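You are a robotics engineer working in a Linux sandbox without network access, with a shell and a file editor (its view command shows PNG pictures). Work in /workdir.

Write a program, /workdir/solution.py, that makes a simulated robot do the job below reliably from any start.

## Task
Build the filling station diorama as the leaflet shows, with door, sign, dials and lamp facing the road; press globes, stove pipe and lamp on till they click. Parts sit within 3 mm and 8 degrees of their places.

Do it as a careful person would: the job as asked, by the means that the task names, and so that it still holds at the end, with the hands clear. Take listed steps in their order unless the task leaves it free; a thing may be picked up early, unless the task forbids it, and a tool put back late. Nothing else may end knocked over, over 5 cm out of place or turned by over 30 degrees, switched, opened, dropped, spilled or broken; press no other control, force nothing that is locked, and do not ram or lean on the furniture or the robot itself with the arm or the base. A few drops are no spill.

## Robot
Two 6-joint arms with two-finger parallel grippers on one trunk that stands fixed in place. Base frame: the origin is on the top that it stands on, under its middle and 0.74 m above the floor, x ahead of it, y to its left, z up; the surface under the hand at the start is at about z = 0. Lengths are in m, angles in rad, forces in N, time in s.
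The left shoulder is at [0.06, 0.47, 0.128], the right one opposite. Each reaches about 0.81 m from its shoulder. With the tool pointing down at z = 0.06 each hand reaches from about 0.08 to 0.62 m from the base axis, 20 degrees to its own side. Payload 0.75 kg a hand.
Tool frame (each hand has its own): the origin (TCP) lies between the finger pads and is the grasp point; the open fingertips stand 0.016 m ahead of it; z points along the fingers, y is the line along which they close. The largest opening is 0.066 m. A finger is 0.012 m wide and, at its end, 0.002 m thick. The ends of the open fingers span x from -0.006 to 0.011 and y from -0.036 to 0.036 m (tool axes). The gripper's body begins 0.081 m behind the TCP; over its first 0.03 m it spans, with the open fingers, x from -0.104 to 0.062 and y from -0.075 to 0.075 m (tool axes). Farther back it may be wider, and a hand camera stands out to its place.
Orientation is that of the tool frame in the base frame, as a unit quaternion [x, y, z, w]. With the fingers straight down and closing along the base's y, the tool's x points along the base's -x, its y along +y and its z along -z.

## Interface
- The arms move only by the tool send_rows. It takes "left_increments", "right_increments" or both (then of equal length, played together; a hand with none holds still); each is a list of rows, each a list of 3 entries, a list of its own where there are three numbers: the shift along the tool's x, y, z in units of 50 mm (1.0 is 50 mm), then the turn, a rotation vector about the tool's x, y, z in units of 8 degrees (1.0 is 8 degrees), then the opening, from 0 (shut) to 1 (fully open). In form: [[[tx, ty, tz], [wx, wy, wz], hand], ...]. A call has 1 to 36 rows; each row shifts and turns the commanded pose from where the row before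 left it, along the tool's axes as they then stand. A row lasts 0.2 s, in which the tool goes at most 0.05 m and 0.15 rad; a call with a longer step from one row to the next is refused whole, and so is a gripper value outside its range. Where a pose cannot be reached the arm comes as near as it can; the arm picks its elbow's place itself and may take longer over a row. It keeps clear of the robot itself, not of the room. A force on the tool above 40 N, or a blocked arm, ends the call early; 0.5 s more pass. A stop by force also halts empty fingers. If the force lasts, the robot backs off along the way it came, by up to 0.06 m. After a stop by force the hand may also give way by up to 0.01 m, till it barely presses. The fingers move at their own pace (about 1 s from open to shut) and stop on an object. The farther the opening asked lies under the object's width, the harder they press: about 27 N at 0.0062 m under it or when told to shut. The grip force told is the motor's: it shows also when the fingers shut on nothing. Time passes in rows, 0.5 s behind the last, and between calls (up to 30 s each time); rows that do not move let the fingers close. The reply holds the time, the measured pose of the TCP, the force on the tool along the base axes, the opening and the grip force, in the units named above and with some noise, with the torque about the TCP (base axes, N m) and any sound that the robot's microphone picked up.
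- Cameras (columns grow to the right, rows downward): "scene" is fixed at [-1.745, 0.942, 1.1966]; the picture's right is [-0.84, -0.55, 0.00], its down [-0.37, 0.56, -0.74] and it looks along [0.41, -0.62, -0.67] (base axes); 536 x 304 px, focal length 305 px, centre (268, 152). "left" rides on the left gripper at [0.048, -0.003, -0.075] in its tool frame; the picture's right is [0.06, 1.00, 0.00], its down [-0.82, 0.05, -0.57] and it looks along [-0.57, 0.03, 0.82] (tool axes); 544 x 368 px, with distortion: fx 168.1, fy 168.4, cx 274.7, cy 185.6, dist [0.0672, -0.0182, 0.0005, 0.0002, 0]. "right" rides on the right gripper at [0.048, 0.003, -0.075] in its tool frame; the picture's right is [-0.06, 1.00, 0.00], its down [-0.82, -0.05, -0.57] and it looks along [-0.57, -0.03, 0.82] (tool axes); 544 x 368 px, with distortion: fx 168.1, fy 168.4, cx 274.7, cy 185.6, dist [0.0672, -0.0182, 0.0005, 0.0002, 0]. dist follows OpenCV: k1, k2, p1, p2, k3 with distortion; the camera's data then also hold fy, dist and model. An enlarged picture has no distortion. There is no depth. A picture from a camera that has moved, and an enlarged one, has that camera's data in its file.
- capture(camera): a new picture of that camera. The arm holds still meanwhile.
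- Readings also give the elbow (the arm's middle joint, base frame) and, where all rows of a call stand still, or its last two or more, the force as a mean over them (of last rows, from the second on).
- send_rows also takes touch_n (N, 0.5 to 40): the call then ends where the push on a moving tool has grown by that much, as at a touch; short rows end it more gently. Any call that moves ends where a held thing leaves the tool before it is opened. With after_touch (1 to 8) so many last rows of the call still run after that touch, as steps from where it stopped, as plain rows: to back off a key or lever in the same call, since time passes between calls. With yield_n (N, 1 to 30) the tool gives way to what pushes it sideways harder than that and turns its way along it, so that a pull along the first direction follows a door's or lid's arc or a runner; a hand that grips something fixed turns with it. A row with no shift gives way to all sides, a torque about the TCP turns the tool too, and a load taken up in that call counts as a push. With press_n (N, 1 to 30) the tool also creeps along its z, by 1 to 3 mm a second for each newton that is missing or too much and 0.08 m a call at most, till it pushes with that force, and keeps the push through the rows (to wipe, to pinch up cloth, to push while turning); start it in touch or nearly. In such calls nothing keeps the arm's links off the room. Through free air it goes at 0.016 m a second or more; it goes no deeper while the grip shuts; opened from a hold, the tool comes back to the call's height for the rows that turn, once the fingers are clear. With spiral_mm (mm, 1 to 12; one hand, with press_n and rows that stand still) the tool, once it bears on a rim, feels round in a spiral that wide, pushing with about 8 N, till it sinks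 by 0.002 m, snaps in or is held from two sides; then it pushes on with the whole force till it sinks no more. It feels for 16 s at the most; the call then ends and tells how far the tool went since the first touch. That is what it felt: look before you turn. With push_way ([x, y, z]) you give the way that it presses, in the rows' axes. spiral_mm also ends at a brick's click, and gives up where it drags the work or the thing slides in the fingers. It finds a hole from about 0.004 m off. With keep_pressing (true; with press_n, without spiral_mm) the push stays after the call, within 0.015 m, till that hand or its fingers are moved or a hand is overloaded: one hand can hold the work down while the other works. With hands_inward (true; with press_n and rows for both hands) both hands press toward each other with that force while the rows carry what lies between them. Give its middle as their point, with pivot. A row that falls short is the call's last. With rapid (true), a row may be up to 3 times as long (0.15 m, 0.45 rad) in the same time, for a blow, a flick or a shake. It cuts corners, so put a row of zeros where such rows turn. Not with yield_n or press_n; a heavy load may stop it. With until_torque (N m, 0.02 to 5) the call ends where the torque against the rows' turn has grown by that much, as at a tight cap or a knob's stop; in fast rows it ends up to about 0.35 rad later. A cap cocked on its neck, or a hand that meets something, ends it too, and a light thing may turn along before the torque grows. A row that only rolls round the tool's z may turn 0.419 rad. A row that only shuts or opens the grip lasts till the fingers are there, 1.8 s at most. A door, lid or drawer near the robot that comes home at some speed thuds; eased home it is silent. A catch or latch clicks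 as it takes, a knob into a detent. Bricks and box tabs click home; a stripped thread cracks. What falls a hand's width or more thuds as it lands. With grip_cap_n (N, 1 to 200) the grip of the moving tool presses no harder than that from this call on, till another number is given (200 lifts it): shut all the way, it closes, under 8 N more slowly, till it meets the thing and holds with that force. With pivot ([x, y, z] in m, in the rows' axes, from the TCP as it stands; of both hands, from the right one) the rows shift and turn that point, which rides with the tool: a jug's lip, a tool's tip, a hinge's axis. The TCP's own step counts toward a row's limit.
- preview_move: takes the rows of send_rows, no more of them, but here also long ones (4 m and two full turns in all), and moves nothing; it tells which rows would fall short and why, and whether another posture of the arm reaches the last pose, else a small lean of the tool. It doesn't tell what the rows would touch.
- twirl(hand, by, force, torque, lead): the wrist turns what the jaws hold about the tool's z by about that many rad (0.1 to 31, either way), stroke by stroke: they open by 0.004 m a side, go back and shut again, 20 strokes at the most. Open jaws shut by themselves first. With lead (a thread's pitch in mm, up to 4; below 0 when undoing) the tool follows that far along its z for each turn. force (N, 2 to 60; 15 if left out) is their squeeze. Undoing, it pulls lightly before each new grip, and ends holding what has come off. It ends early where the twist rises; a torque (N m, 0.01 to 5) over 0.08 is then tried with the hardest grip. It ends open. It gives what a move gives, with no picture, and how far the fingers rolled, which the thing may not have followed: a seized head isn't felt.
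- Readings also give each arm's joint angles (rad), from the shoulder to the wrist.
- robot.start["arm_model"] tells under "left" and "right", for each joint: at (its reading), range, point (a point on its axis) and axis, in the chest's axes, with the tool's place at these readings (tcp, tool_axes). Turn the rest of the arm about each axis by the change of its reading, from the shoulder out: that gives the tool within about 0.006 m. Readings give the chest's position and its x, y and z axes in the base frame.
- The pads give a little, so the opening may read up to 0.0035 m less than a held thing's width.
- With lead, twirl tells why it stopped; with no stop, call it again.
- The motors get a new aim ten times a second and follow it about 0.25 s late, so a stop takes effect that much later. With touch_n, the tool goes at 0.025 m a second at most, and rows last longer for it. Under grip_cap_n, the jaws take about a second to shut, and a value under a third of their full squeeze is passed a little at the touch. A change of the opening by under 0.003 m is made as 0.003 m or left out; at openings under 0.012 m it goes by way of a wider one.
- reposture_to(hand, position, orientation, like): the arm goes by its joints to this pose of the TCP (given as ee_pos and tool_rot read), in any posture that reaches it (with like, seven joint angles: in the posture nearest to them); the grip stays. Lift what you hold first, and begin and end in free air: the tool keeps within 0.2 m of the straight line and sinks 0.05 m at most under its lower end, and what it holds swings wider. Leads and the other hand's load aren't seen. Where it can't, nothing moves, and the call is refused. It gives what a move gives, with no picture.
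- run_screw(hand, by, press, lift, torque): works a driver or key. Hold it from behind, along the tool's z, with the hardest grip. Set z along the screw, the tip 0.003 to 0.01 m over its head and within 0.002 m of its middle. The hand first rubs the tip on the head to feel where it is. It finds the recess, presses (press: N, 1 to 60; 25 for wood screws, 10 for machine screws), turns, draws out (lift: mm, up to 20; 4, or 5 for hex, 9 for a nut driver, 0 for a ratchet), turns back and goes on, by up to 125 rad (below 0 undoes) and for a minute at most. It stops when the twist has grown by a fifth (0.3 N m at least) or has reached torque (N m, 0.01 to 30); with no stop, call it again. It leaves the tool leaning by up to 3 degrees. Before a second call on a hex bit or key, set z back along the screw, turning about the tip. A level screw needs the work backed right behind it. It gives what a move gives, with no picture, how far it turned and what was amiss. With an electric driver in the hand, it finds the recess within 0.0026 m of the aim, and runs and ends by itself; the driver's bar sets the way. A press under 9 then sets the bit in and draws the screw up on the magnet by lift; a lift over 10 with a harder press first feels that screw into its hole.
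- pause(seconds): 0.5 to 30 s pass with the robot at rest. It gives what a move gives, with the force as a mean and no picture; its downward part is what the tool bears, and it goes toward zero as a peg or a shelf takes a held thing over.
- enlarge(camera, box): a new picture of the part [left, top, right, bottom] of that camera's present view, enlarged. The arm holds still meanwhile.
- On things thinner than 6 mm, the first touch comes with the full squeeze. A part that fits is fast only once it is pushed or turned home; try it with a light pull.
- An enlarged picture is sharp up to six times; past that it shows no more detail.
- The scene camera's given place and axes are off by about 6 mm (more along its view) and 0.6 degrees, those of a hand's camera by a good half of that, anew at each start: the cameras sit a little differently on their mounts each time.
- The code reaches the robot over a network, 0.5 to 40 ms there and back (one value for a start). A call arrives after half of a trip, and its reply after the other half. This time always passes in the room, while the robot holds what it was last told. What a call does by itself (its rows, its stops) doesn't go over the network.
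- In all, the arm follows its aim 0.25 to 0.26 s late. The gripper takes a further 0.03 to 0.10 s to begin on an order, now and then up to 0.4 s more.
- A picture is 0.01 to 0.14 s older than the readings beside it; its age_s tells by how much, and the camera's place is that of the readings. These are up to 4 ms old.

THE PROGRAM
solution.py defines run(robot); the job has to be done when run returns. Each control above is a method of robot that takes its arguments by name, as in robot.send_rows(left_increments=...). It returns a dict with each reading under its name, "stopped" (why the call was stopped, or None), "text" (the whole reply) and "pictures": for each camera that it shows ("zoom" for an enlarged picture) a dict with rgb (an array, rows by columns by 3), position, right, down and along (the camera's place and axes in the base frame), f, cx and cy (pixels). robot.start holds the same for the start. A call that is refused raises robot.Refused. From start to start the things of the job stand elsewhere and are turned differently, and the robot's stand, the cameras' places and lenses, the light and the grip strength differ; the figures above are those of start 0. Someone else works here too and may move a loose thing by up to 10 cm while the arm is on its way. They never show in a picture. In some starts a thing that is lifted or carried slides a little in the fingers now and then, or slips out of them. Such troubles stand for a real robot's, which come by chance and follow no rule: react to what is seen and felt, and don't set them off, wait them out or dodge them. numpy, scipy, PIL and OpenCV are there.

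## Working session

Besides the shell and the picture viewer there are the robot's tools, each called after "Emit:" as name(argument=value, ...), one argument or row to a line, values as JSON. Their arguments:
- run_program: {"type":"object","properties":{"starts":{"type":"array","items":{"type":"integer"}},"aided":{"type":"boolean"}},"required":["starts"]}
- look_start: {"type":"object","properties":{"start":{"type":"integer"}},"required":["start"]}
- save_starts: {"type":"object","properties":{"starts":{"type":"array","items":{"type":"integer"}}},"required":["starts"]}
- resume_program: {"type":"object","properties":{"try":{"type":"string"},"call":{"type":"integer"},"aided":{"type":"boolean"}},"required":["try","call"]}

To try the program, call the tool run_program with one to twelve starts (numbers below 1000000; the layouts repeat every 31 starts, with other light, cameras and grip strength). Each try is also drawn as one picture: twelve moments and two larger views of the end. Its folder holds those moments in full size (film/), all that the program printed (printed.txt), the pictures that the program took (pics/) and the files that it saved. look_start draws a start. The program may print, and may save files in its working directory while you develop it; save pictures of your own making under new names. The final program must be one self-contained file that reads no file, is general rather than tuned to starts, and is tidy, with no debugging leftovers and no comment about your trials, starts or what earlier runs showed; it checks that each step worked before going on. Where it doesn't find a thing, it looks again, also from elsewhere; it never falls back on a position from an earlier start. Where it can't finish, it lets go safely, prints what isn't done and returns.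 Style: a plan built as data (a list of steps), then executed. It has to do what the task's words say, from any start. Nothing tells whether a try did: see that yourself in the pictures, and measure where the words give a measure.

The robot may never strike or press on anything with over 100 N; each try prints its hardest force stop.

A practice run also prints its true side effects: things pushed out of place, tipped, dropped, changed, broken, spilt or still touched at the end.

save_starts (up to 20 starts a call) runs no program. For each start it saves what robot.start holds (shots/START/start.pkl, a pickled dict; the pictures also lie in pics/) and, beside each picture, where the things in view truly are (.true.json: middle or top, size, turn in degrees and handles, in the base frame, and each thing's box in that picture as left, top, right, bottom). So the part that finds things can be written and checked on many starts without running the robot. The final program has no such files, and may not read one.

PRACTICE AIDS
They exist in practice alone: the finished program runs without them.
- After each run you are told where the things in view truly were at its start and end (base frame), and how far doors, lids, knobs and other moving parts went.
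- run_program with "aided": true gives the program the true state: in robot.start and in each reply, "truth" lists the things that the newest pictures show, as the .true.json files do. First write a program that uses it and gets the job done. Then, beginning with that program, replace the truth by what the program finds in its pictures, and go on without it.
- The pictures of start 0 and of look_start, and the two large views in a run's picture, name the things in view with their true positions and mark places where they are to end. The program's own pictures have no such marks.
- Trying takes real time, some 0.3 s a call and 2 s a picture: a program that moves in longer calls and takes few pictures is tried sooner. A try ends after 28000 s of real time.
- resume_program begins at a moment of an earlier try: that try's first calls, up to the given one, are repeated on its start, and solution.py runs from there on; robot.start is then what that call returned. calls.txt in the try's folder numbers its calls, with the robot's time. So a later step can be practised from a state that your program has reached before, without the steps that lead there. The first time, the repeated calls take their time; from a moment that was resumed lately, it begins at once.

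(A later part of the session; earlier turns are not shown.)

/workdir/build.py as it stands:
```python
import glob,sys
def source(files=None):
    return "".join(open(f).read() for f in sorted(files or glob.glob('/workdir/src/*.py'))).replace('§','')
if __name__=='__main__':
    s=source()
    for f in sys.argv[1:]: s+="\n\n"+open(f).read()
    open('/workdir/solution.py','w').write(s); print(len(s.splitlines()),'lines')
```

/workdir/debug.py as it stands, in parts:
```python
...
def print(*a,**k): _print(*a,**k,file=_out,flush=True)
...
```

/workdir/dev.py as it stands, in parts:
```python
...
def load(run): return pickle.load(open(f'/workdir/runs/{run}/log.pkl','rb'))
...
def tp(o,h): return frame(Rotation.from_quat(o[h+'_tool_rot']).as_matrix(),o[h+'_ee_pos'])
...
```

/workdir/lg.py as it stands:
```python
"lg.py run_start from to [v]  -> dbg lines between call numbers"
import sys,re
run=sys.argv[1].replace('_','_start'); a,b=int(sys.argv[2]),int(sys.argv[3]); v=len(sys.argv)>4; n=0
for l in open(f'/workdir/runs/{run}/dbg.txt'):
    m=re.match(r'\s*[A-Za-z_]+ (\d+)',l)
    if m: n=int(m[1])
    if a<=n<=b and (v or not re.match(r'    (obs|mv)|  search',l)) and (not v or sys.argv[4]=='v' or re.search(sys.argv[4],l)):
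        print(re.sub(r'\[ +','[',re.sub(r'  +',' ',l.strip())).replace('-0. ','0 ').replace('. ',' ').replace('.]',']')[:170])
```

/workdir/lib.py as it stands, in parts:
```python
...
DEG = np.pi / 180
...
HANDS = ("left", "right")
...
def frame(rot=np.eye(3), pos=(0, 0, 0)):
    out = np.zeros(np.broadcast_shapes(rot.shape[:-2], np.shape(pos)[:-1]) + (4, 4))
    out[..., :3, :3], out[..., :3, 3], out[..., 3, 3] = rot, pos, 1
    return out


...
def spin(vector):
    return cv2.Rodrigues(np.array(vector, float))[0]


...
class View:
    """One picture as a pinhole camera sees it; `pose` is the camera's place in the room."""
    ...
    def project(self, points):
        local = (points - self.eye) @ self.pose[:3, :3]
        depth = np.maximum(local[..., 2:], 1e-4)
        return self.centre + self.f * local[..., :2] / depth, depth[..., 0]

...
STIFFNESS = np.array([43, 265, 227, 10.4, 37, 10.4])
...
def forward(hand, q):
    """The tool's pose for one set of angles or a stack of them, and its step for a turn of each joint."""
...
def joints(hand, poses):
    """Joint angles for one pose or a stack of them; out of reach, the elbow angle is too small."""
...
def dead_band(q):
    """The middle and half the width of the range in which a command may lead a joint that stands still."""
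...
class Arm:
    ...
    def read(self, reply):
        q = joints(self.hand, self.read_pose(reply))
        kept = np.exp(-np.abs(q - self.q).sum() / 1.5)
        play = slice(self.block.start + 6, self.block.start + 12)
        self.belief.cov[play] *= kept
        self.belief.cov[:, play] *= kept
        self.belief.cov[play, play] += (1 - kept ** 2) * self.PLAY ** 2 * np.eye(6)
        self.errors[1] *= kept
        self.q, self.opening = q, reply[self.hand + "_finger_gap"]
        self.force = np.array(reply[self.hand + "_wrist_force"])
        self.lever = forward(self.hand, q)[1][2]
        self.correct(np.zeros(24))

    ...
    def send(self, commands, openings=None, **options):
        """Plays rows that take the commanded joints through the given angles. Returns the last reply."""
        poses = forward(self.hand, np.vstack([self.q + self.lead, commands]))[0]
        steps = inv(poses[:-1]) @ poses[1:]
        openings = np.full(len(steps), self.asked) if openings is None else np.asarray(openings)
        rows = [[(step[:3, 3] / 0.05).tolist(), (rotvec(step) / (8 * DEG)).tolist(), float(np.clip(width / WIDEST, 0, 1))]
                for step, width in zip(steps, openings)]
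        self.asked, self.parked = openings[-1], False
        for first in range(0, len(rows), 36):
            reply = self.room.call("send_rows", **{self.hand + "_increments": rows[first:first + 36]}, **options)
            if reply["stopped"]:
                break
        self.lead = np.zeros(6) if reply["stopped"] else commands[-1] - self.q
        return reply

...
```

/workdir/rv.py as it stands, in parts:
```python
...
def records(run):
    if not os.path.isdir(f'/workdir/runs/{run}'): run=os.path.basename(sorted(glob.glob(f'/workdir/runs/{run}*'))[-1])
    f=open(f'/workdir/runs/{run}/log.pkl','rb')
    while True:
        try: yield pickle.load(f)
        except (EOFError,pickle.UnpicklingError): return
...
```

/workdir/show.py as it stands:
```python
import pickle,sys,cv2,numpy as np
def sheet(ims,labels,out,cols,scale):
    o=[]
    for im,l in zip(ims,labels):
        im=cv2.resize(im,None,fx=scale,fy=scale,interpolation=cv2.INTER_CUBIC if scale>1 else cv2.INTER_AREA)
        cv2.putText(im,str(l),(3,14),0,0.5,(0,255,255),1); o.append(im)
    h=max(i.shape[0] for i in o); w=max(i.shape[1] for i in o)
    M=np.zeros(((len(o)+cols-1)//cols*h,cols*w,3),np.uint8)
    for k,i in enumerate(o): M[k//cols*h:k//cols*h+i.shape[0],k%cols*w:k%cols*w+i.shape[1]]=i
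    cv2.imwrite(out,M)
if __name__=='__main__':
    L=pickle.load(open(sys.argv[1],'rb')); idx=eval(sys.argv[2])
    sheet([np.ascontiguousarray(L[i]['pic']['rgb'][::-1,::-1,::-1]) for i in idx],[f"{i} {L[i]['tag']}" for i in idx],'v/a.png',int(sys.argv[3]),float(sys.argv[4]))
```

View /workdir/v/a.png

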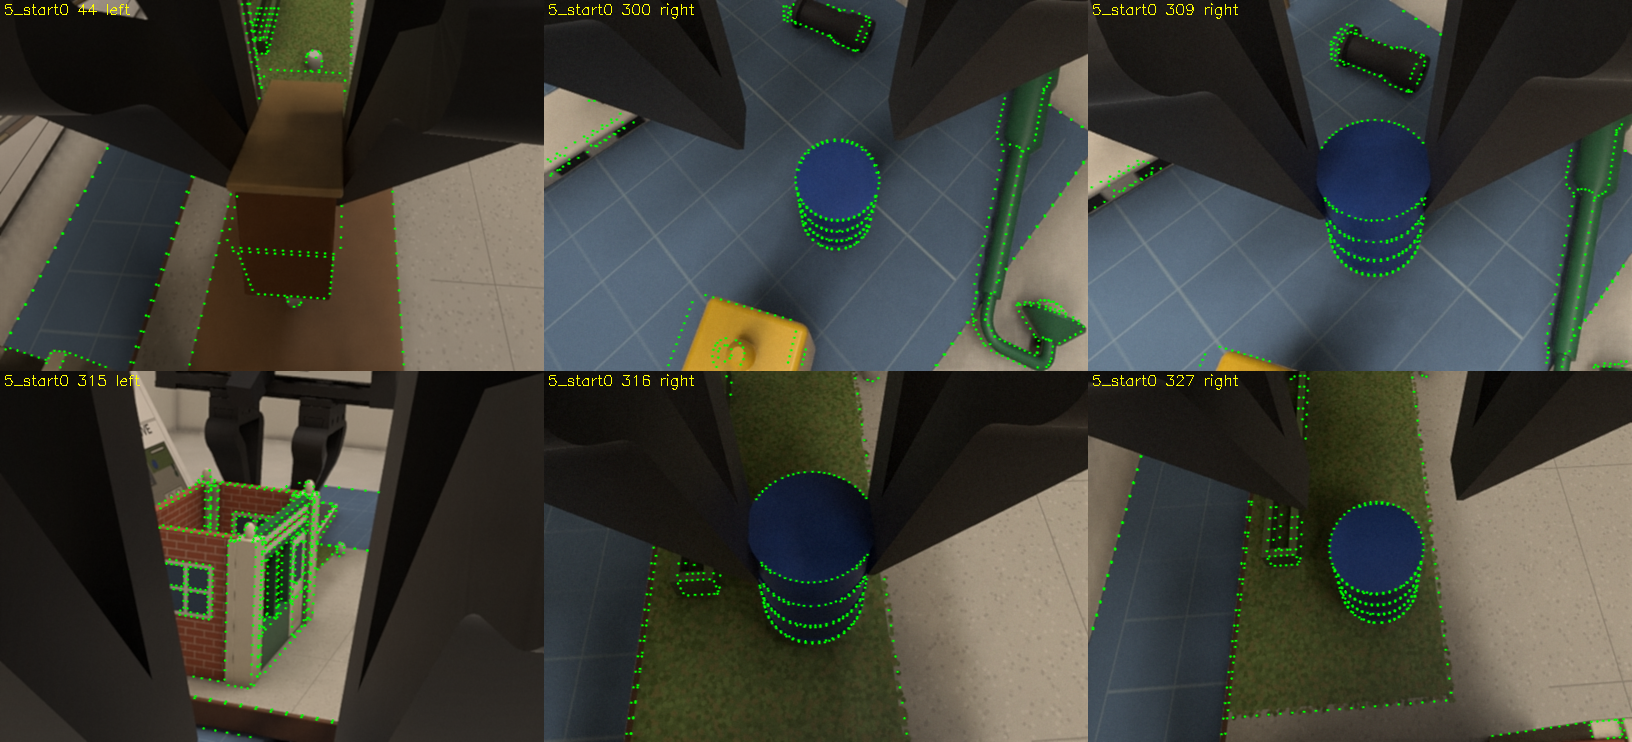

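```bash
cd /workdir && cat rv.py | head -30; cat > t25.py <<'EOF'
from rv import *
run,h,a,b=sys.argv[1].replace('_','_start'),sys.argv[2],int(sys.argv[3]),int(sys.argv[4])
R=[r for r in records(run) if r[1]=='call' and r[2]=='send_rows']
prev=None
for n,_,_,kw,rep in R:
    T=tp(rep,h); q=joints(h,T)
    if a<=n<=b and prev is not None:
        J=forward(h,q)[1]; W=np.r_[rep[h+'_wrist_force'],rep[h+'_torque']]
        print(n,'dq',((q-prev)*1e3).round(0),'tau/k',(-J.T@W/STIFFNESS*1e3).round(0),'W',W.round(1),rep.get('heard',''))
    prev=q
print(q)
EOF
python t25.py 015_30 right 299 308; python t25.py 015_1 right 900 910;python t25.py 015_0 left 610 618
```

```text
"rv.py run 'calls' cols scale [nodraw]: pictures of a try with the believed outlines"
from dev import *
def records(run):
    if not os.path.isdir(f'/workdir/runs/{run}'): run=os.path.basename(sorted(glob.glob(f'/workdir/runs/{run}*'))[-1])
    f=open(f'/workdir/runs/{run}/log.pkl','rb')
    while True:
        try: yield pickle.load(f)
        except (EOFError,pickle.UnpicklingError): return
def model_of(name):
    if name=='board': return board_model()
    if name=='base': return base_model()
    return KINDS[name.rstrip(' 12')].model if name.rstrip(' 12') in KINDS else None
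def views(run,want=None):
    pics={};out={}
    for r in records(run):
        n=r[0]
        if want is not None and n not in want: continue
        if r[1]=='call' and r[4].get('pictures') and r[2] in('capture','enlarge'): pics[n]=list(r[4]['pictures'].values())[0]
        if r[1]=='view' and r[2] in pics:
            v=View(pics[r[2]]); v.pose=r[4]; v.hand=fingers(r[5],r[6]); v.gain=r[7]; v.things=r[8]; v.n=r[2]; v.side=r[3]; v.tool=r[5]; out[r[2]]=v
    for n in pics:
        if n not in out: out[n]=View(pics[n]); out[n].things={}; out[n].n=n; out[n].side='?'
    return dict(sorted(out.items()))
if __name__=='__main__':
    want=set(eval(sys.argv[2])); V=views(sys.argv[1],want); sc=float(sys.argv[4]); ims=[]
    for v in V.values():
        B=[Body(model_of(k),p) for k,p in v.things.items() if model_of(k)] if len(sys.argv)<6 else []
        ims.append(draw(v,B,[TABLE],sc,6))
    sheet(ims,[f'{v.n} {v.side}' for v in V.values()],'v/a.png',int(sys.argv[3]),1)
299 dq [  0.  15.   3.  31.   5. -32.] tau/k [  1.   8.   9. -31.  -3.   8.] W [ 0.9  1.7  4.5 -0.3 -0.1 -0.2] 
300 dq [ -0.   8.   4.  31.   4. -30.] tau/k [ -3.  12.  10. -30. -12.   9.] W [-0.7  0.   6.2 -0.3 -0.1 -0.2] 
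301 dq [ 1.  1.  1.  9. -1. -7.] tau/k [ 11.  12.  10. -35. -14.   7.] W [ 0.6 -1.1  5.9  0.  -0.   0.1] 
302 dq [  5.  -7.   1. -26. -15.   3.] tau/k [   2.   20.   20. -104.  -34.  -13.] W [1.8 1.7 9.4 0.5 0.1 0.1] 
303 dq [  4.  -4.  -6. -47. -21.  23.] tau/k [ -25.   26.   29. -154.  -50.  -32.] W [ 2.   5.9 12.5  0.6  0.2  0.1] snap
304 dq [  6.  -6.  -6. -48. -24.  26.] tau/k [ -22.   35.   44. -238.  -56.  -60.] W [ 5.5 10.3 17.2  0.8  0.5  0. ] 
305 dq [  7.  -7. -13. -88. -27.  62.] tau/k [ -17.   40.   54. -289.  -48.  -73.] W [ 8.  13.2 19.6  1.1  0.5 -0.1] 
306 dq [  13.   -9.  -12. -100.  -40.   85.] tau/k [ -20.   43.   64. -343.  -38. -107.] W [11.5 18.1 21.3  1.3  1.   0. ] 
307 dq [  13.   -7.  -13. -114.  -34.  109.] tau/k [ -25.   49.   68. -363.  -24. -126.] W [ 9.9 17.2 24.4  1.5  1.  -0.2] 
308 dq [  12.   -6.  -13. -124.  -26.  129.] tau/k [ -19.   57.   71. -377.   -9. -146.] W [ 8.2 13.9 28.6  1.6  1.3 -0.1] 
[0.8097 0.2112 1.9236 1.3174 0.3335 1.4633]
900 dq [ -1.   3.  -1. -10.  -5.   3.] tau/k [-29.   4.  -5.  51. -34.  -6.] W [-6.2 -3.1  3.1  0.3  0.1  0.1] 
901 dq [  0.  18.  -1.  15.   2. -20.] tau/k [-25.   7.  -0.  29. -23.   6.] W [-4.  -0.8  4.8 -0.3 -0.  -0. ] 
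902 dq [ -0.  16.   2.  23.  18. -33.] tau/k [  5.  15.  10. -66. -33.  -2.] W [ 0.1 -0.5  9.4 -0.3  0.  -0. ] 
903 dq [-0.  2. -5. -8. -1.  8.] tau/k [-33.  11.  -9.  79. -57. -18.] W [-11.2  -7.4   9.3   0.    0.2  -0.1] 
904 dq [ -0.  -6.  -1. -19. -15.   5.] tau/k [  -7.   19.   18. -149.  -59.  -14.] W [ 2.5  3.5 10.2  0.6  0.1  0.1] snap
905 dq [ -0. -10.  -7. -36. -21.  15.] tau/k [ -14.   35.   31. -254. -104.  -27.] W [ 2.8  4.9 20.2  0.8  0.2  0. ] 
906 dq [ -8.  -4.  -4. -69. -49.  13.] tau/k [  -8.   31.   32. -273.  -82.  -20.] W [ 5.4  7.1 17.   0.8  0.1 -0.1] 
907 dq [ -7.   2.   3. -57. -28.  -0.] tau/k [-9.  1.  0. 11. -1.  8.] W [-0.7  0.5  0.9 -0.2 -0.1 -0. ] 
908 dq [   1.  -29.   -5. -104.  -36.   -2.] tau/k [  -0.   63.   44. -361. -153.  -14.] W [-0.7 -0.6 38.7  0.9  0.1 -0. ] 
909 dq [ -1. -11.  -4. -29. -11.  -7.] tau/k [  3.   5.   5. -25.   0.   8.] W [ 1.   0.8  2.6 -0.2 -0.1 -0.1] 
910 dq [  -4.   -9.    0. -174.  -50.   14.] tau/k [-1.  2.  1.  7.  5. 11.] W [-0.2  0.1  0.9 -0.3 -0.2 -0.1] 
[-0.3075 -0.4926  2.2435  0.5318  1.4932 -1.6969]
610 dq [ -0.   4.   1.  13. -11. -12.] tau/k [  5.  15.  11. -17.  14.   8.] W [-0.4 -0.4  6.3  0.2  0.2  0.1] 
611 dq [ 2.  2. -2. -5. -4.  7.] tau/k [ -3.   6. -10.   7. -48.  -9.] W [-5.8 14.1  2.6  0.1 -0.1  0. ] 
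612 dq [  0.   1.  -5. -16.  18.  -7.] tau/k [-11.  27.  22. -58.  44.   9.] W [ 1.5 -1.3 10.3 -0.3 -0.  -0.1] 
613 dq [  4.  -4.  -1. -40.  18.   4.] tau/k [-26.  35.  27. -83.  47.   3.] W [ 1.8  0.5 13.7 -0.3 -0.  -0.1] snap
614 dq [ -1.  -5.   1. -44.  27.  -5.] tau/k [   2.   48.   41. -123.   85.  -16.] W [ 1.9 -4.  19.  -0.3 -0.3 -0.2] 
615 dq [  3.  -2.   1. -56.  38.   7.] tau/k [  -3.   61.   55. -163.  116.  -25.] W [ 3.9 -8.  24.3 -0.2 -0.4 -0.2] 
616 dq [ 12.  -8.  -1. -58.  36.  -2.] tau/k [ -29.   75.   62. -185.  123.  -15.] W [ 4.  -3.7 30.1 -0.5 -0.5 -0.2] 
617 dq [  8.  -9.  -1. -68.  44.   6.] tau/k [ -22.   86.   68. -175.  128.   -9.] W [ 2.6 -2.1 35.2 -0.4 -0.5 -0. ] 
618 dq [ -9.  -5.  -5. -55.  37.  14.] tau/k [ 1.  4.  7. -2. 18.  7.] W [ 1.7 -5.   2.   0.4  0.2  0.1] 
[ 0.3112 -0.5797  2.3214 -0.5906  1.4719  1.7222]
```

```bash
cd /workdir && cat > t26.py <<'EOF'
from rv import *
D=[]
for run in sys.argv[1:]:
  R=list(records(run.replace('_','_start'))); S=R[0][2]; cmd={h:tp(S,h) for h in HANDS}
  for r in R:
    if r[1]!='call' or r[2]!='send_rows': continue
    n,_,_,kw,rep=r
    for h in HANDS:
        rows=kw.get(h+'_increments')
        if not rows: continue
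        for t,w,g in rows: cmd[h]=cmd[h]@frame(spin(np.array(w)*8*DEG),np.array(t)*.05)
        T=tp(rep,h)
        if rep['stopped'] or 'short' in rep['text']: cmd[h]=T; continue
        q=joints(h,T); J=forward(h,q)[1]; W=np.r_[rep[h+'_wrist_force'],rep[h+'_torque']]
        D.append(np.r_[joints(h,cmd[h])-q-dead_band(q)[0],-J.T@W,n,int(run.split('_')[1])])
D=np.array(D); print(len(D))
for j in range(6):
    big=np.abs(D[:,6+j])>[1.5,5,4,.9,1.2,.3][j]; x,y=D[big,j],D[big,6+j]
    print(j,big.sum(),'k median %.1f'%np.median(y/x),np.percentile(y/x,[20,80]).round(1),'lead sd all',np.percentile(D[:,j]*1e3,[5,50,95]).round(1))
m=(D[:,13]==30)&(D[:,12]>=301)&(D[:,12]<=308)
print((D[m,:6]*1e3).round()); print(D[m,6:12].round(1))
EOF
python t26.py 015_0 015_1 015_9 015_30
```

```text
1960
0 70 k median 85.1 [-652.1  795.1] lead sd all [-32.2  -1.1   6.2]
1 130 k median 184.7 [162.1 214.5] lead sd all [-5.9 17.8 38.9]
2 352 k median 211.8 [107.9 364.9] lead sd all [-7.9 10.4 37.5]
3 51 k median 45.7 [32.8 58.5] lead sd all [-102.    -0.2   14.9]
4 816 k median -122.5 [-598.9  469.5] lead sd all [-23.   -4.6   9. ]
5 20 k median 15.0 [-3.  19.5] lead sd all [-37.7  -2.6  11. ]
[[  4.  23.  16.  -7.  -8.   7.]
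 [ -4.  33.  23. -38.  -9.  19.]
 [ -3.  40.  38. -49. -14.   0.]
 [ -5.  50.  45. -78. -18.   0.]
 [ -5.  59.  59. -66. -20. -32.]
 [-11.  69.  65. -80.  -5. -52.]
 [-11.  76.  73. -84.  -2. -72.]
 [-10.  83.  80. -86.   5. -90.]]
[[ 0.5  3.1  2.2 -0.4 -0.5  0.1]
 [ 0.1  5.2  4.6 -1.1 -1.3 -0.1]
 [-1.1  6.8  6.7 -1.6 -1.9 -0.3]
 [-0.9  9.2 10.  -2.5 -2.1 -0.6]
 [-0.7 10.6 12.2 -3.  -1.8 -0.8]
 [-0.9 11.3 14.5 -3.6 -1.4 -1.1]
 [-1.1 13.1 15.4 -3.8 -0.9 -1.3]
 [-0.8 15.2 16.2 -3.9 -0.3 -1.5]]
```

```bash
cd /workdir && cat > t26.py <<'EOF'
from rv import *
D=[]
for run in sys.argv[1:]:
  R=list(records(run.replace('_','_start'))); S=R[0][2]; cmd={h:tp(S,h) for h in HANDS}; last={}
  for r in R:
    if r[1]!='call' or r[2]!='send_rows': continue
    n,_,_,kw,rep=r
    for h in HANDS:
        rows=kw.get(h+'_increments')
        if not rows: continue
        for t,w,g in rows: cmd[h]=cmd[h]@frame(spin(np.array(w)*8*DEG),np.array(t)*.05)
        T=tp(rep,h)
        if rep['stopped'] or 'short' in rep['text']: cmd[h]=T; last.pop(h,0); continue
        q=joints(h,T); J=forward(h,q)[1]; W=np.r_[rep[h+'_wrist_force'],rep[h+'_torque']]
        x=np.r_[joints(h,cmd[h])-q,-J.T@W,q]
        if h in last and np.abs(x-last[h])[12:].max()<.12 and q[4]>.6: D.append(x-last[h])
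        last[h]=x
D=np.array(D); print(len(D))
for j in range(6):
    x,y=D[:,j],D[:,6+j]
    for lo,hi in ((3,8),(8,15),(15,200)):
        big=(np.abs(x)>lo/1e3)&(np.abs(x)<hi/1e3)
        if big.sum()>3: print(j,(lo,hi),big.sum(),np.percentile(y[big]/x[big],[20,50,80]).round(0),end=' | ')
    print()
EOF
python t26.py 015_0 015_1 015_9 015_30
```

```text
1161
0 (3, 8) 318 [-37.  28. 126.] | 0 (8, 15) 35 [ 3. 38. 91.] | 0 (15, 200) 13 [53. 85. 98.] | 
1 (3, 8) 232 [-124.  109.  510.] | 1 (8, 15) 154 [ 15. 148. 317.] | 1 (15, 200) 359 [-52.  80. 183.] | 
2 (3, 8) 310 [-82. 107. 501.] | 2 (8, 15) 289 [ 61. 260. 474.] | 2 (15, 200) 162 [128. 253. 340.] | 
3 (3, 8) 443 [-23.  13.  48.] | 3 (8, 15) 69 [-22.   5.  30.] | 3 (15, 200) 19 [ 4. 59. 81.] | 
4 (3, 8) 444 [-316.   18.  236.] | 4 (8, 15) 192 [-235.   -3.  124.] | 4 (15, 200) 47 [-282.  -51.   74.] | 
5 (3, 8) 441 [-7.  1.  9.] | 5 (8, 15) 102 [-5.  1.  6.] | 5 (15, 200) 18 [-1.  2. 12.] | 
```

```bash
cd /workdir && cat > t26.py <<'EOF'
from rv import *
out=[[] for j in range(6)]
for run in sys.argv[1:]:
  run=run.replace('_','_start'); R=list(records(run)); S=R[0][2]; cmd={h:tp(S,h) for h in HANDS}; last={}
  B={int(m[1]) for l in open(f'runs/{run}/dbg.txt') if (m:=re.match(r'  bear (\d+) t\d+ \[[^]]*-\d\d?\.\]',l))}
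  seq=[]
  for r in R:
    if r[1]!='call' or r[2]!='send_rows': continue
    n,_,_,kw,rep=r
    for h in HANDS:
        rows=kw.get(h+'_increments')
        if not rows: continue
        for t,w,g in rows: cmd[h]=cmd[h]@frame(spin(np.array(w)*8*DEG),np.array(t)*.05)
        T=tp(rep,h); q=joints(h,T); J=forward(h,q)[1]; W=np.r_[rep[h+'_wrist_force'],rep[h+'_torque']]
        if n in B and not rep['stopped']: seq.append(np.r_[joints(h,cmd[h])-q,-J.T@W,q])
        else:
            if len(seq)>=4:
                s=np.array(seq); o=''
                for j in range(6):
                    o+=' %5.0f(%3.0f)'%(np.polyfit(s[:,j],s[:,6+j],1)[0],np.ptp(s[:,j])*1e3)
                print(run[-7:],n,len(seq),o,'dq',((s[-1,12:]-s[0,12:])*1e3).round())
            seq=[]
        if rep['stopped'] or 'short' in rep['text']: cmd[h]=T
EOF
python t26.py 015_0 015_1 015_9 015_30
```

```text
_start0 618 6     62( 16)   273( 61)   327( 33)    62( 22)   100( 35)     8( 14) dq [  26.  -27.   -1. -266.  163.    9.]
_start0 639 6     81( 26)   275( 63)   268( 56)    58( 35)   114( 39)    11( 34) dq [  -8.   35.   23. -239.  121.  147.]
_start1 317 6    177(  6)   229( 55)   235( 47)    42( 71)    14( 10)    14( 60) dq [  25.  -36.  -39. -353. -123.  169.]
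_start1 952 6     74(  3)   245( 41)   244( 26)    -3(  4)   156(  3)   -13(  3) dq [ 1.  7.  1. -1.  2. -4.]
_start1 970 6     60(  1)   269( 41)   280( 27)     9(  4)    77(  5)     6(  1) dq [-1. -1.  1.  3. -1. -2.]
_start1 1079 4     49(  9)   230( 20)   175( 18)   -43(  8)    46( 15)     6( 24) dq [-14.  -4.  -0. 179.  60. -15.]
_start9 593 6    158(  4)   249( 35)   274( 25)   -15(  6)   -86(  5)     3(  8) dq [ 15.   1.  19. -35. -27.   7.]
_start9 613 6     40(  3)   285( 36)   263( 29)     5(  4)     9(  7)     2(  6) dq [  5.  -5.   9. -10. -11.  10.]
_start9 759 5     75( 25)   245( 43)   243( 39)    64( 27)   123( 17)     9( 64) dq [  52.  -51.  -37. -417. -156. -204.]
start30 319 7     40(  8)   184( 50)   217( 57)    55( 49)    72( 22)    12(109) dq [  56.  -39.  -63. -522. -172.  434.]
```

```bash
cd /workdir && python lg.py 015_1 806 812 v | grep -v obs; python t25.py 015_1 right 807 813; python - <<'EOF'
from rv import *
for r in records('015_start1'):
    if r[0]==811 and r[1]=='call': print(r[4]['text'][:900]); print(len(r[3]['right_increments']))
for st in (0,1,9,30):
  for h in HANDS:
    Q=np.array([joints(h,tp(r[4],h)) for r in records(f'015_start{st}') if r[1]=='call' and r[2]=='send_rows']); k=Q[:,1].argmin(); print(st,h,Q[k].round(2),end='; ')
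  print()
EOF
```

```text
regain 806 t1014 pump island sup 0.00 n 0 moved [0 0 0 0 0 0]
check 806 t1014 None offset [-0.8 0.1 -0.2 -0.2 0.4 -0.1] sd
STEP 806 t1014 cpu 176 red pump
plan 806 t1014 red pump right 25.3 tilt 2 az -37 cam lo > tilt 0 az 0 cam lo station [0 0 44] w24 d12
search 808 red pump [174 -246 10] up0.0 e0.19 c0.28
confirm 808 t1027 red pump 0.19/0.27 0.12/0.09 0.19/0.28 moved [0 0 0 0 0 0]
Setback: the red pump is not where it was thought to be.
grip 809 t1028 33.0 -> 33.0 F 0.1 moved [0.1 -0.1 0.7 0 -0.1 0 ]
mv 810 t1030 5 off [-1.6 -0.1 -1.6 0.1 0.1 0.3] F [2 0.1 -6.8]
STOPPED 811 send_rows stopped in row 4 (right hand): the arm was blocked (upper arm on something outside); the commanded pose is now the measured one
Setback: the right arm was stopped: stopped in row 4 (right hand): the arm was blocked (upper arm on something outside); the commanded pose is now the measured one.
STOPPED 812 send_rows stopped in row 1 (right hand): the arm was blocked (upper arm on something outside); the commanded pose is now the measured one
Setback: the right arm was stopped: stopped in row 1 (right hand): the arm was blocked (upper arm on something outside); the commanded pose is now the measured one.
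807 dq [ 284. -684.  936.  -36. -233. 1347.] tau/k [ 1.  4.  6.  2. -2. -2.] W [ 0.4  1.   4.7 -0.2  0.1 -0. ] 
809 dq [ 2.  0.  3. -2. -4.  3.] tau/k [-1.  5.  7. -0. -3. -2.] W [ 0.   1.1  5.4 -0.3  0.1 -0. ] 
810 dq [  7. -47. -58.   4. 104.  -2.] tau/k [12. -6. -6. 31. 11. -4.] W [ 2.   0.1 -6.8  0.3 -0.2 -0. ] 
811 dq [   2. -316.  204. -149.  -65.   12.] tau/k [  7.  -3. -13. -32. -24.  -4.] W [-0.8 -5.2 -5.6  0.3  0.1  0. ] 
812 dq [  1.  -1.  11.   5. -12. -20.] tau/k [ -6.  -3.   1. -22.  20.  -3.] W [ 0.8  4.8 -3.2 -0.1  0.1 -0. ] 
813 dq [ 1.  1.  8. -4.  1. -0.] tau/k [ -4.  -2.   0. -27.   7.  -6.] W [ 0.   2.6 -1.6 -0.2  0.2 -0.1] 
[-0.3075 -0.4926  2.2435  0.5318  1.4932 -1.6969]
time: 1031.7
left_ee_pos: [0.2773, 0.4118, 0.1907]
left_tool_rot: [0.631, 0.724, -0.16, 0.228]
left_wrist_force: [-0.5, -0.7, 0.2]
left_torque: [-0.02, 0.01, -0.04]
left_finger_gap: 0.0139
left_grasp_force: 0.1
left_joint angles: [-0.234, -0.52, 0.0, 2.288, 0.574, 1.4, -1.775]
left_elbow: [-0.035, 0.447, 0.418]
right_ee_pos: [0.1607, -0.2665, 0.1384]
right_tool_rot: [-0.274, 0.951, 0.016, 0.143]
right_wrist_force: [-0.8, -5.2, -5.6]
right_torque: [0.32, 0.06, 0.05]
right_finger_gap: 0.033
right_grasp_force: 0.2
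right_joint angles: [1.312, -0.525, 0.0, 2.393, -0.257, 1.11, 0.846]
right_elbow: [0.035, -0.566, 0.417]
right joints allow a turn about the tool's z of: [2.094, -3.84]
the right upper arm leant on something, up to 47 N
chest position: [-0.0, -0.0001, 0.1281]
chest axes: [[1.0, 0.0, 0.0], [0.0, 1.0, 0.0], [0.0, 0.0, 1.0]]
hardest press of base, trunk or arm so far: 44 N
stops so f
4
0 left [ 0.31 -0.58  2.32 -0.59  1.48  1.7 ]; 0 right [-0.33 -0.52  2.23  0.62  1.51 -1.69]; 
1 left [ 0.21 -0.53  2.27 -0.55  1.41  1.73]; 1 right [ 0.42 -0.56  2.56  0.25  1.07 -1.11]; 
9 left [ 0.32 -0.63  2.35 -0.61  1.51  1.76]; 9 right [-0.33 -0.48  2.24  0.59  1.53 -1.87]; 
30 left [ 0.31 -0.6   2.33 -0.63  1.52  1.78]; 30 right [-0.33 -0.53  2.28  0.61  1.5  -1.78]; 
```

View /workdir/runs/015_start1/film.png

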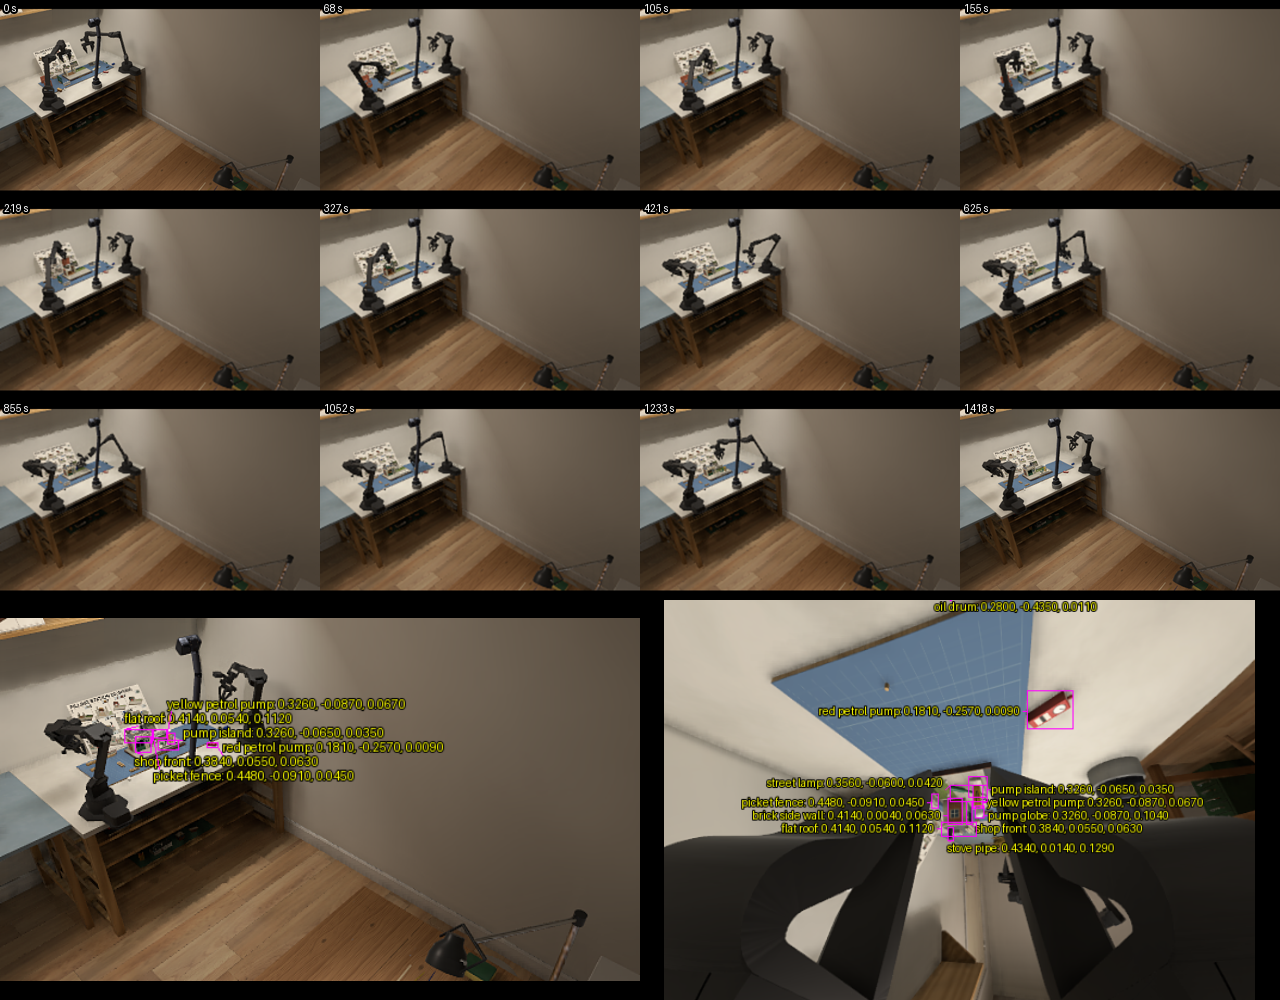

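```bash
cd /workdir && cat > t27.py <<'EOF'
from dev import *
ims=[];S=eval(sys.argv[1])
for st in S:
    p=pickle.load(open(f'shots/{st}/start.pkl','rb'))['pictures']['scene']; v=View(p); im=cv2.resize(p['rgb'],None,fx=1.0,fy=1.0)
    for y,c in ((-.6,(255,0,0)),(-.7,(0,255,0))):
        P=np.c_[np.linspace(-1.2,.6,40),np.full(40,y),np.full(40,-.74)]
        for u in v.project(P)[0]: cv2.circle(im,tuple(int(round(x)) for x in u),0,c,1)
    ims.append(im)
sheet(ims,[str(s) for s in S],'v/a.png',3,0)
EOF
sed -n '/^def sheet/,/^$/p' dev.py | head; python t27.py "[0,1,5,9,23,30]"
```

```text
Traceback (most recent call last):
  File "/workdir/t27.py", line 9, in <module>
    sheet(ims,[str(s) for s in S],'v/a.png',3,0)
    ~~~~~^^^^^^^^^^^^^^^^^^^^^^^^^^^^^^^^^^^^^^^
  File "/workdir/show.py", line 5, in sheet
    im=cv2.resize(im,None,fx=scale,fy=scale,interpolation=cv2.INTER_CUBIC if scale>1 else cv2.INTER_AREA)
cv2.error: OpenCV(4.12.0) /io/opencv/modules/imgproc/src/resize.cpp:4211: error: (-215:Assertion failed) inv_scale_x > 0 in function 'resize'
```

View /workdir/v/a.png

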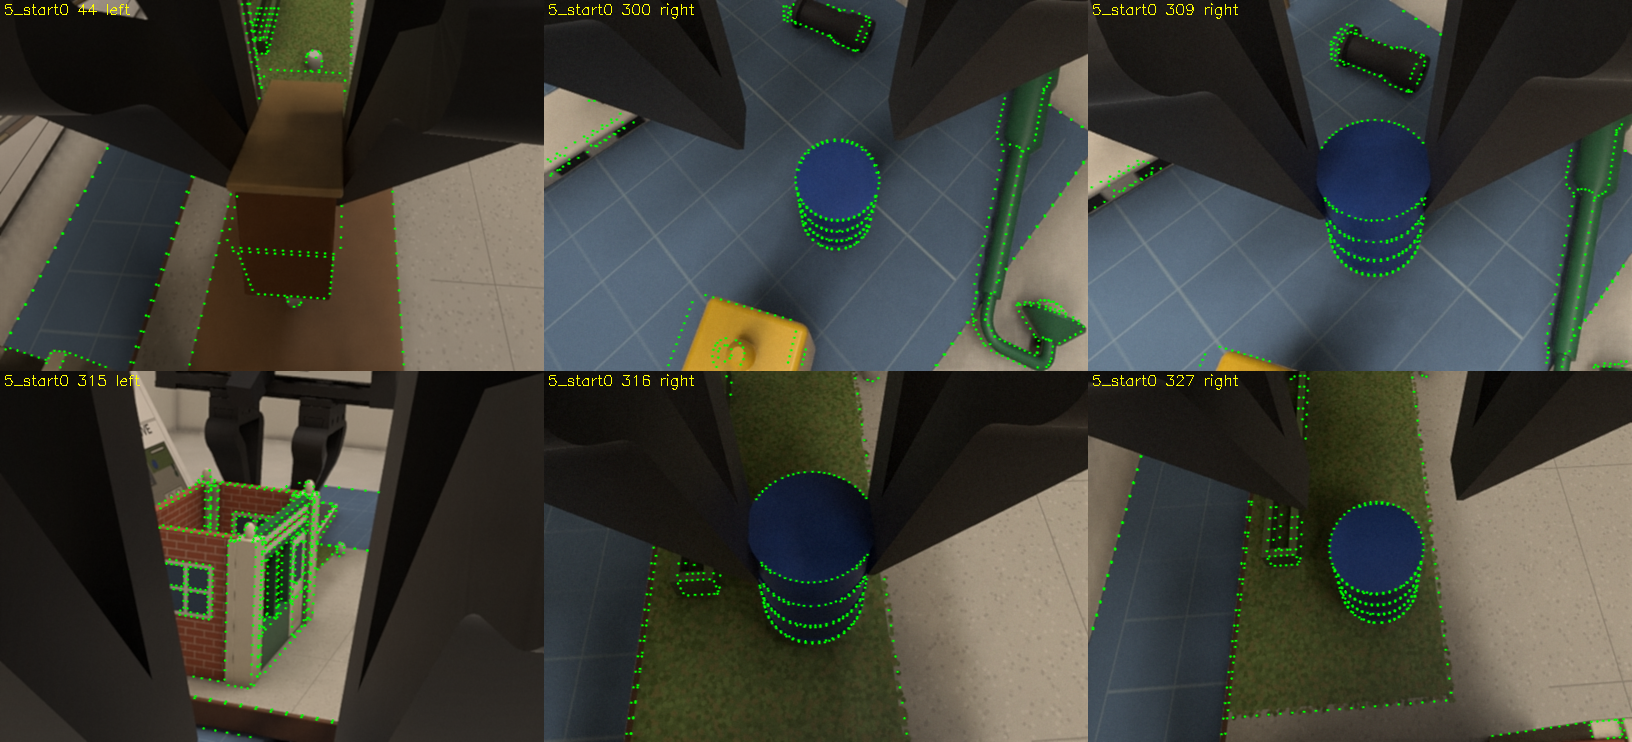

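```bash
cd /workdir && sed -i "s/'v\/a.png',3,0)/'v\/a.png',3,1)/; s/^    ims.append(im)/    ims.append(im[::-1,::-1].copy())/" t27.py && cat show.py | head -14 && python t27.py "[0,1,5,9,23,30]" && echo ok
```

```text
import pickle,sys,cv2,numpy as np
def sheet(ims,labels,out,cols,scale):
    o=[]
    for im,l in zip(ims,labels):
        im=cv2.resize(im,None,fx=scale,fy=scale,interpolation=cv2.INTER_CUBIC if scale>1 else cv2.INTER_AREA)
        cv2.putText(im,str(l),(3,14),0,0.5,(0,255,255),1); o.append(im)
    h=max(i.shape[0] for i in o); w=max(i.shape[1] for i in o)
    M=np.zeros(((len(o)+cols-1)//cols*h,cols*w,3),np.uint8)
    for k,i in enumerate(o): M[k//cols*h:k//cols*h+i.shape[0],k%cols*w:k%cols*w+i.shape[1]]=i
    cv2.imwrite(out,M)
if __name__=='__main__':
    L=pickle.load(open(sys.argv[1],'rb')); idx=eval(sys.argv[2])
    sheet([np.ascontiguousarray(L[i]['pic']['rgb'][::-1,::-1,::-1]) for i in idx],[f"{i} {L[i]['tag']}" for i in idx],'v/a.png',int(sys.argv[3]),float(sys.argv[4]))
ok
```

```bash
cd /workdir && sed -i "s/im\[::-1,::-1\].copy()/im[:,:,::-1].copy()/" t27.py && python t27.py "[0,1,5,9,23,30]" && echo ok
```

```text
ok
```

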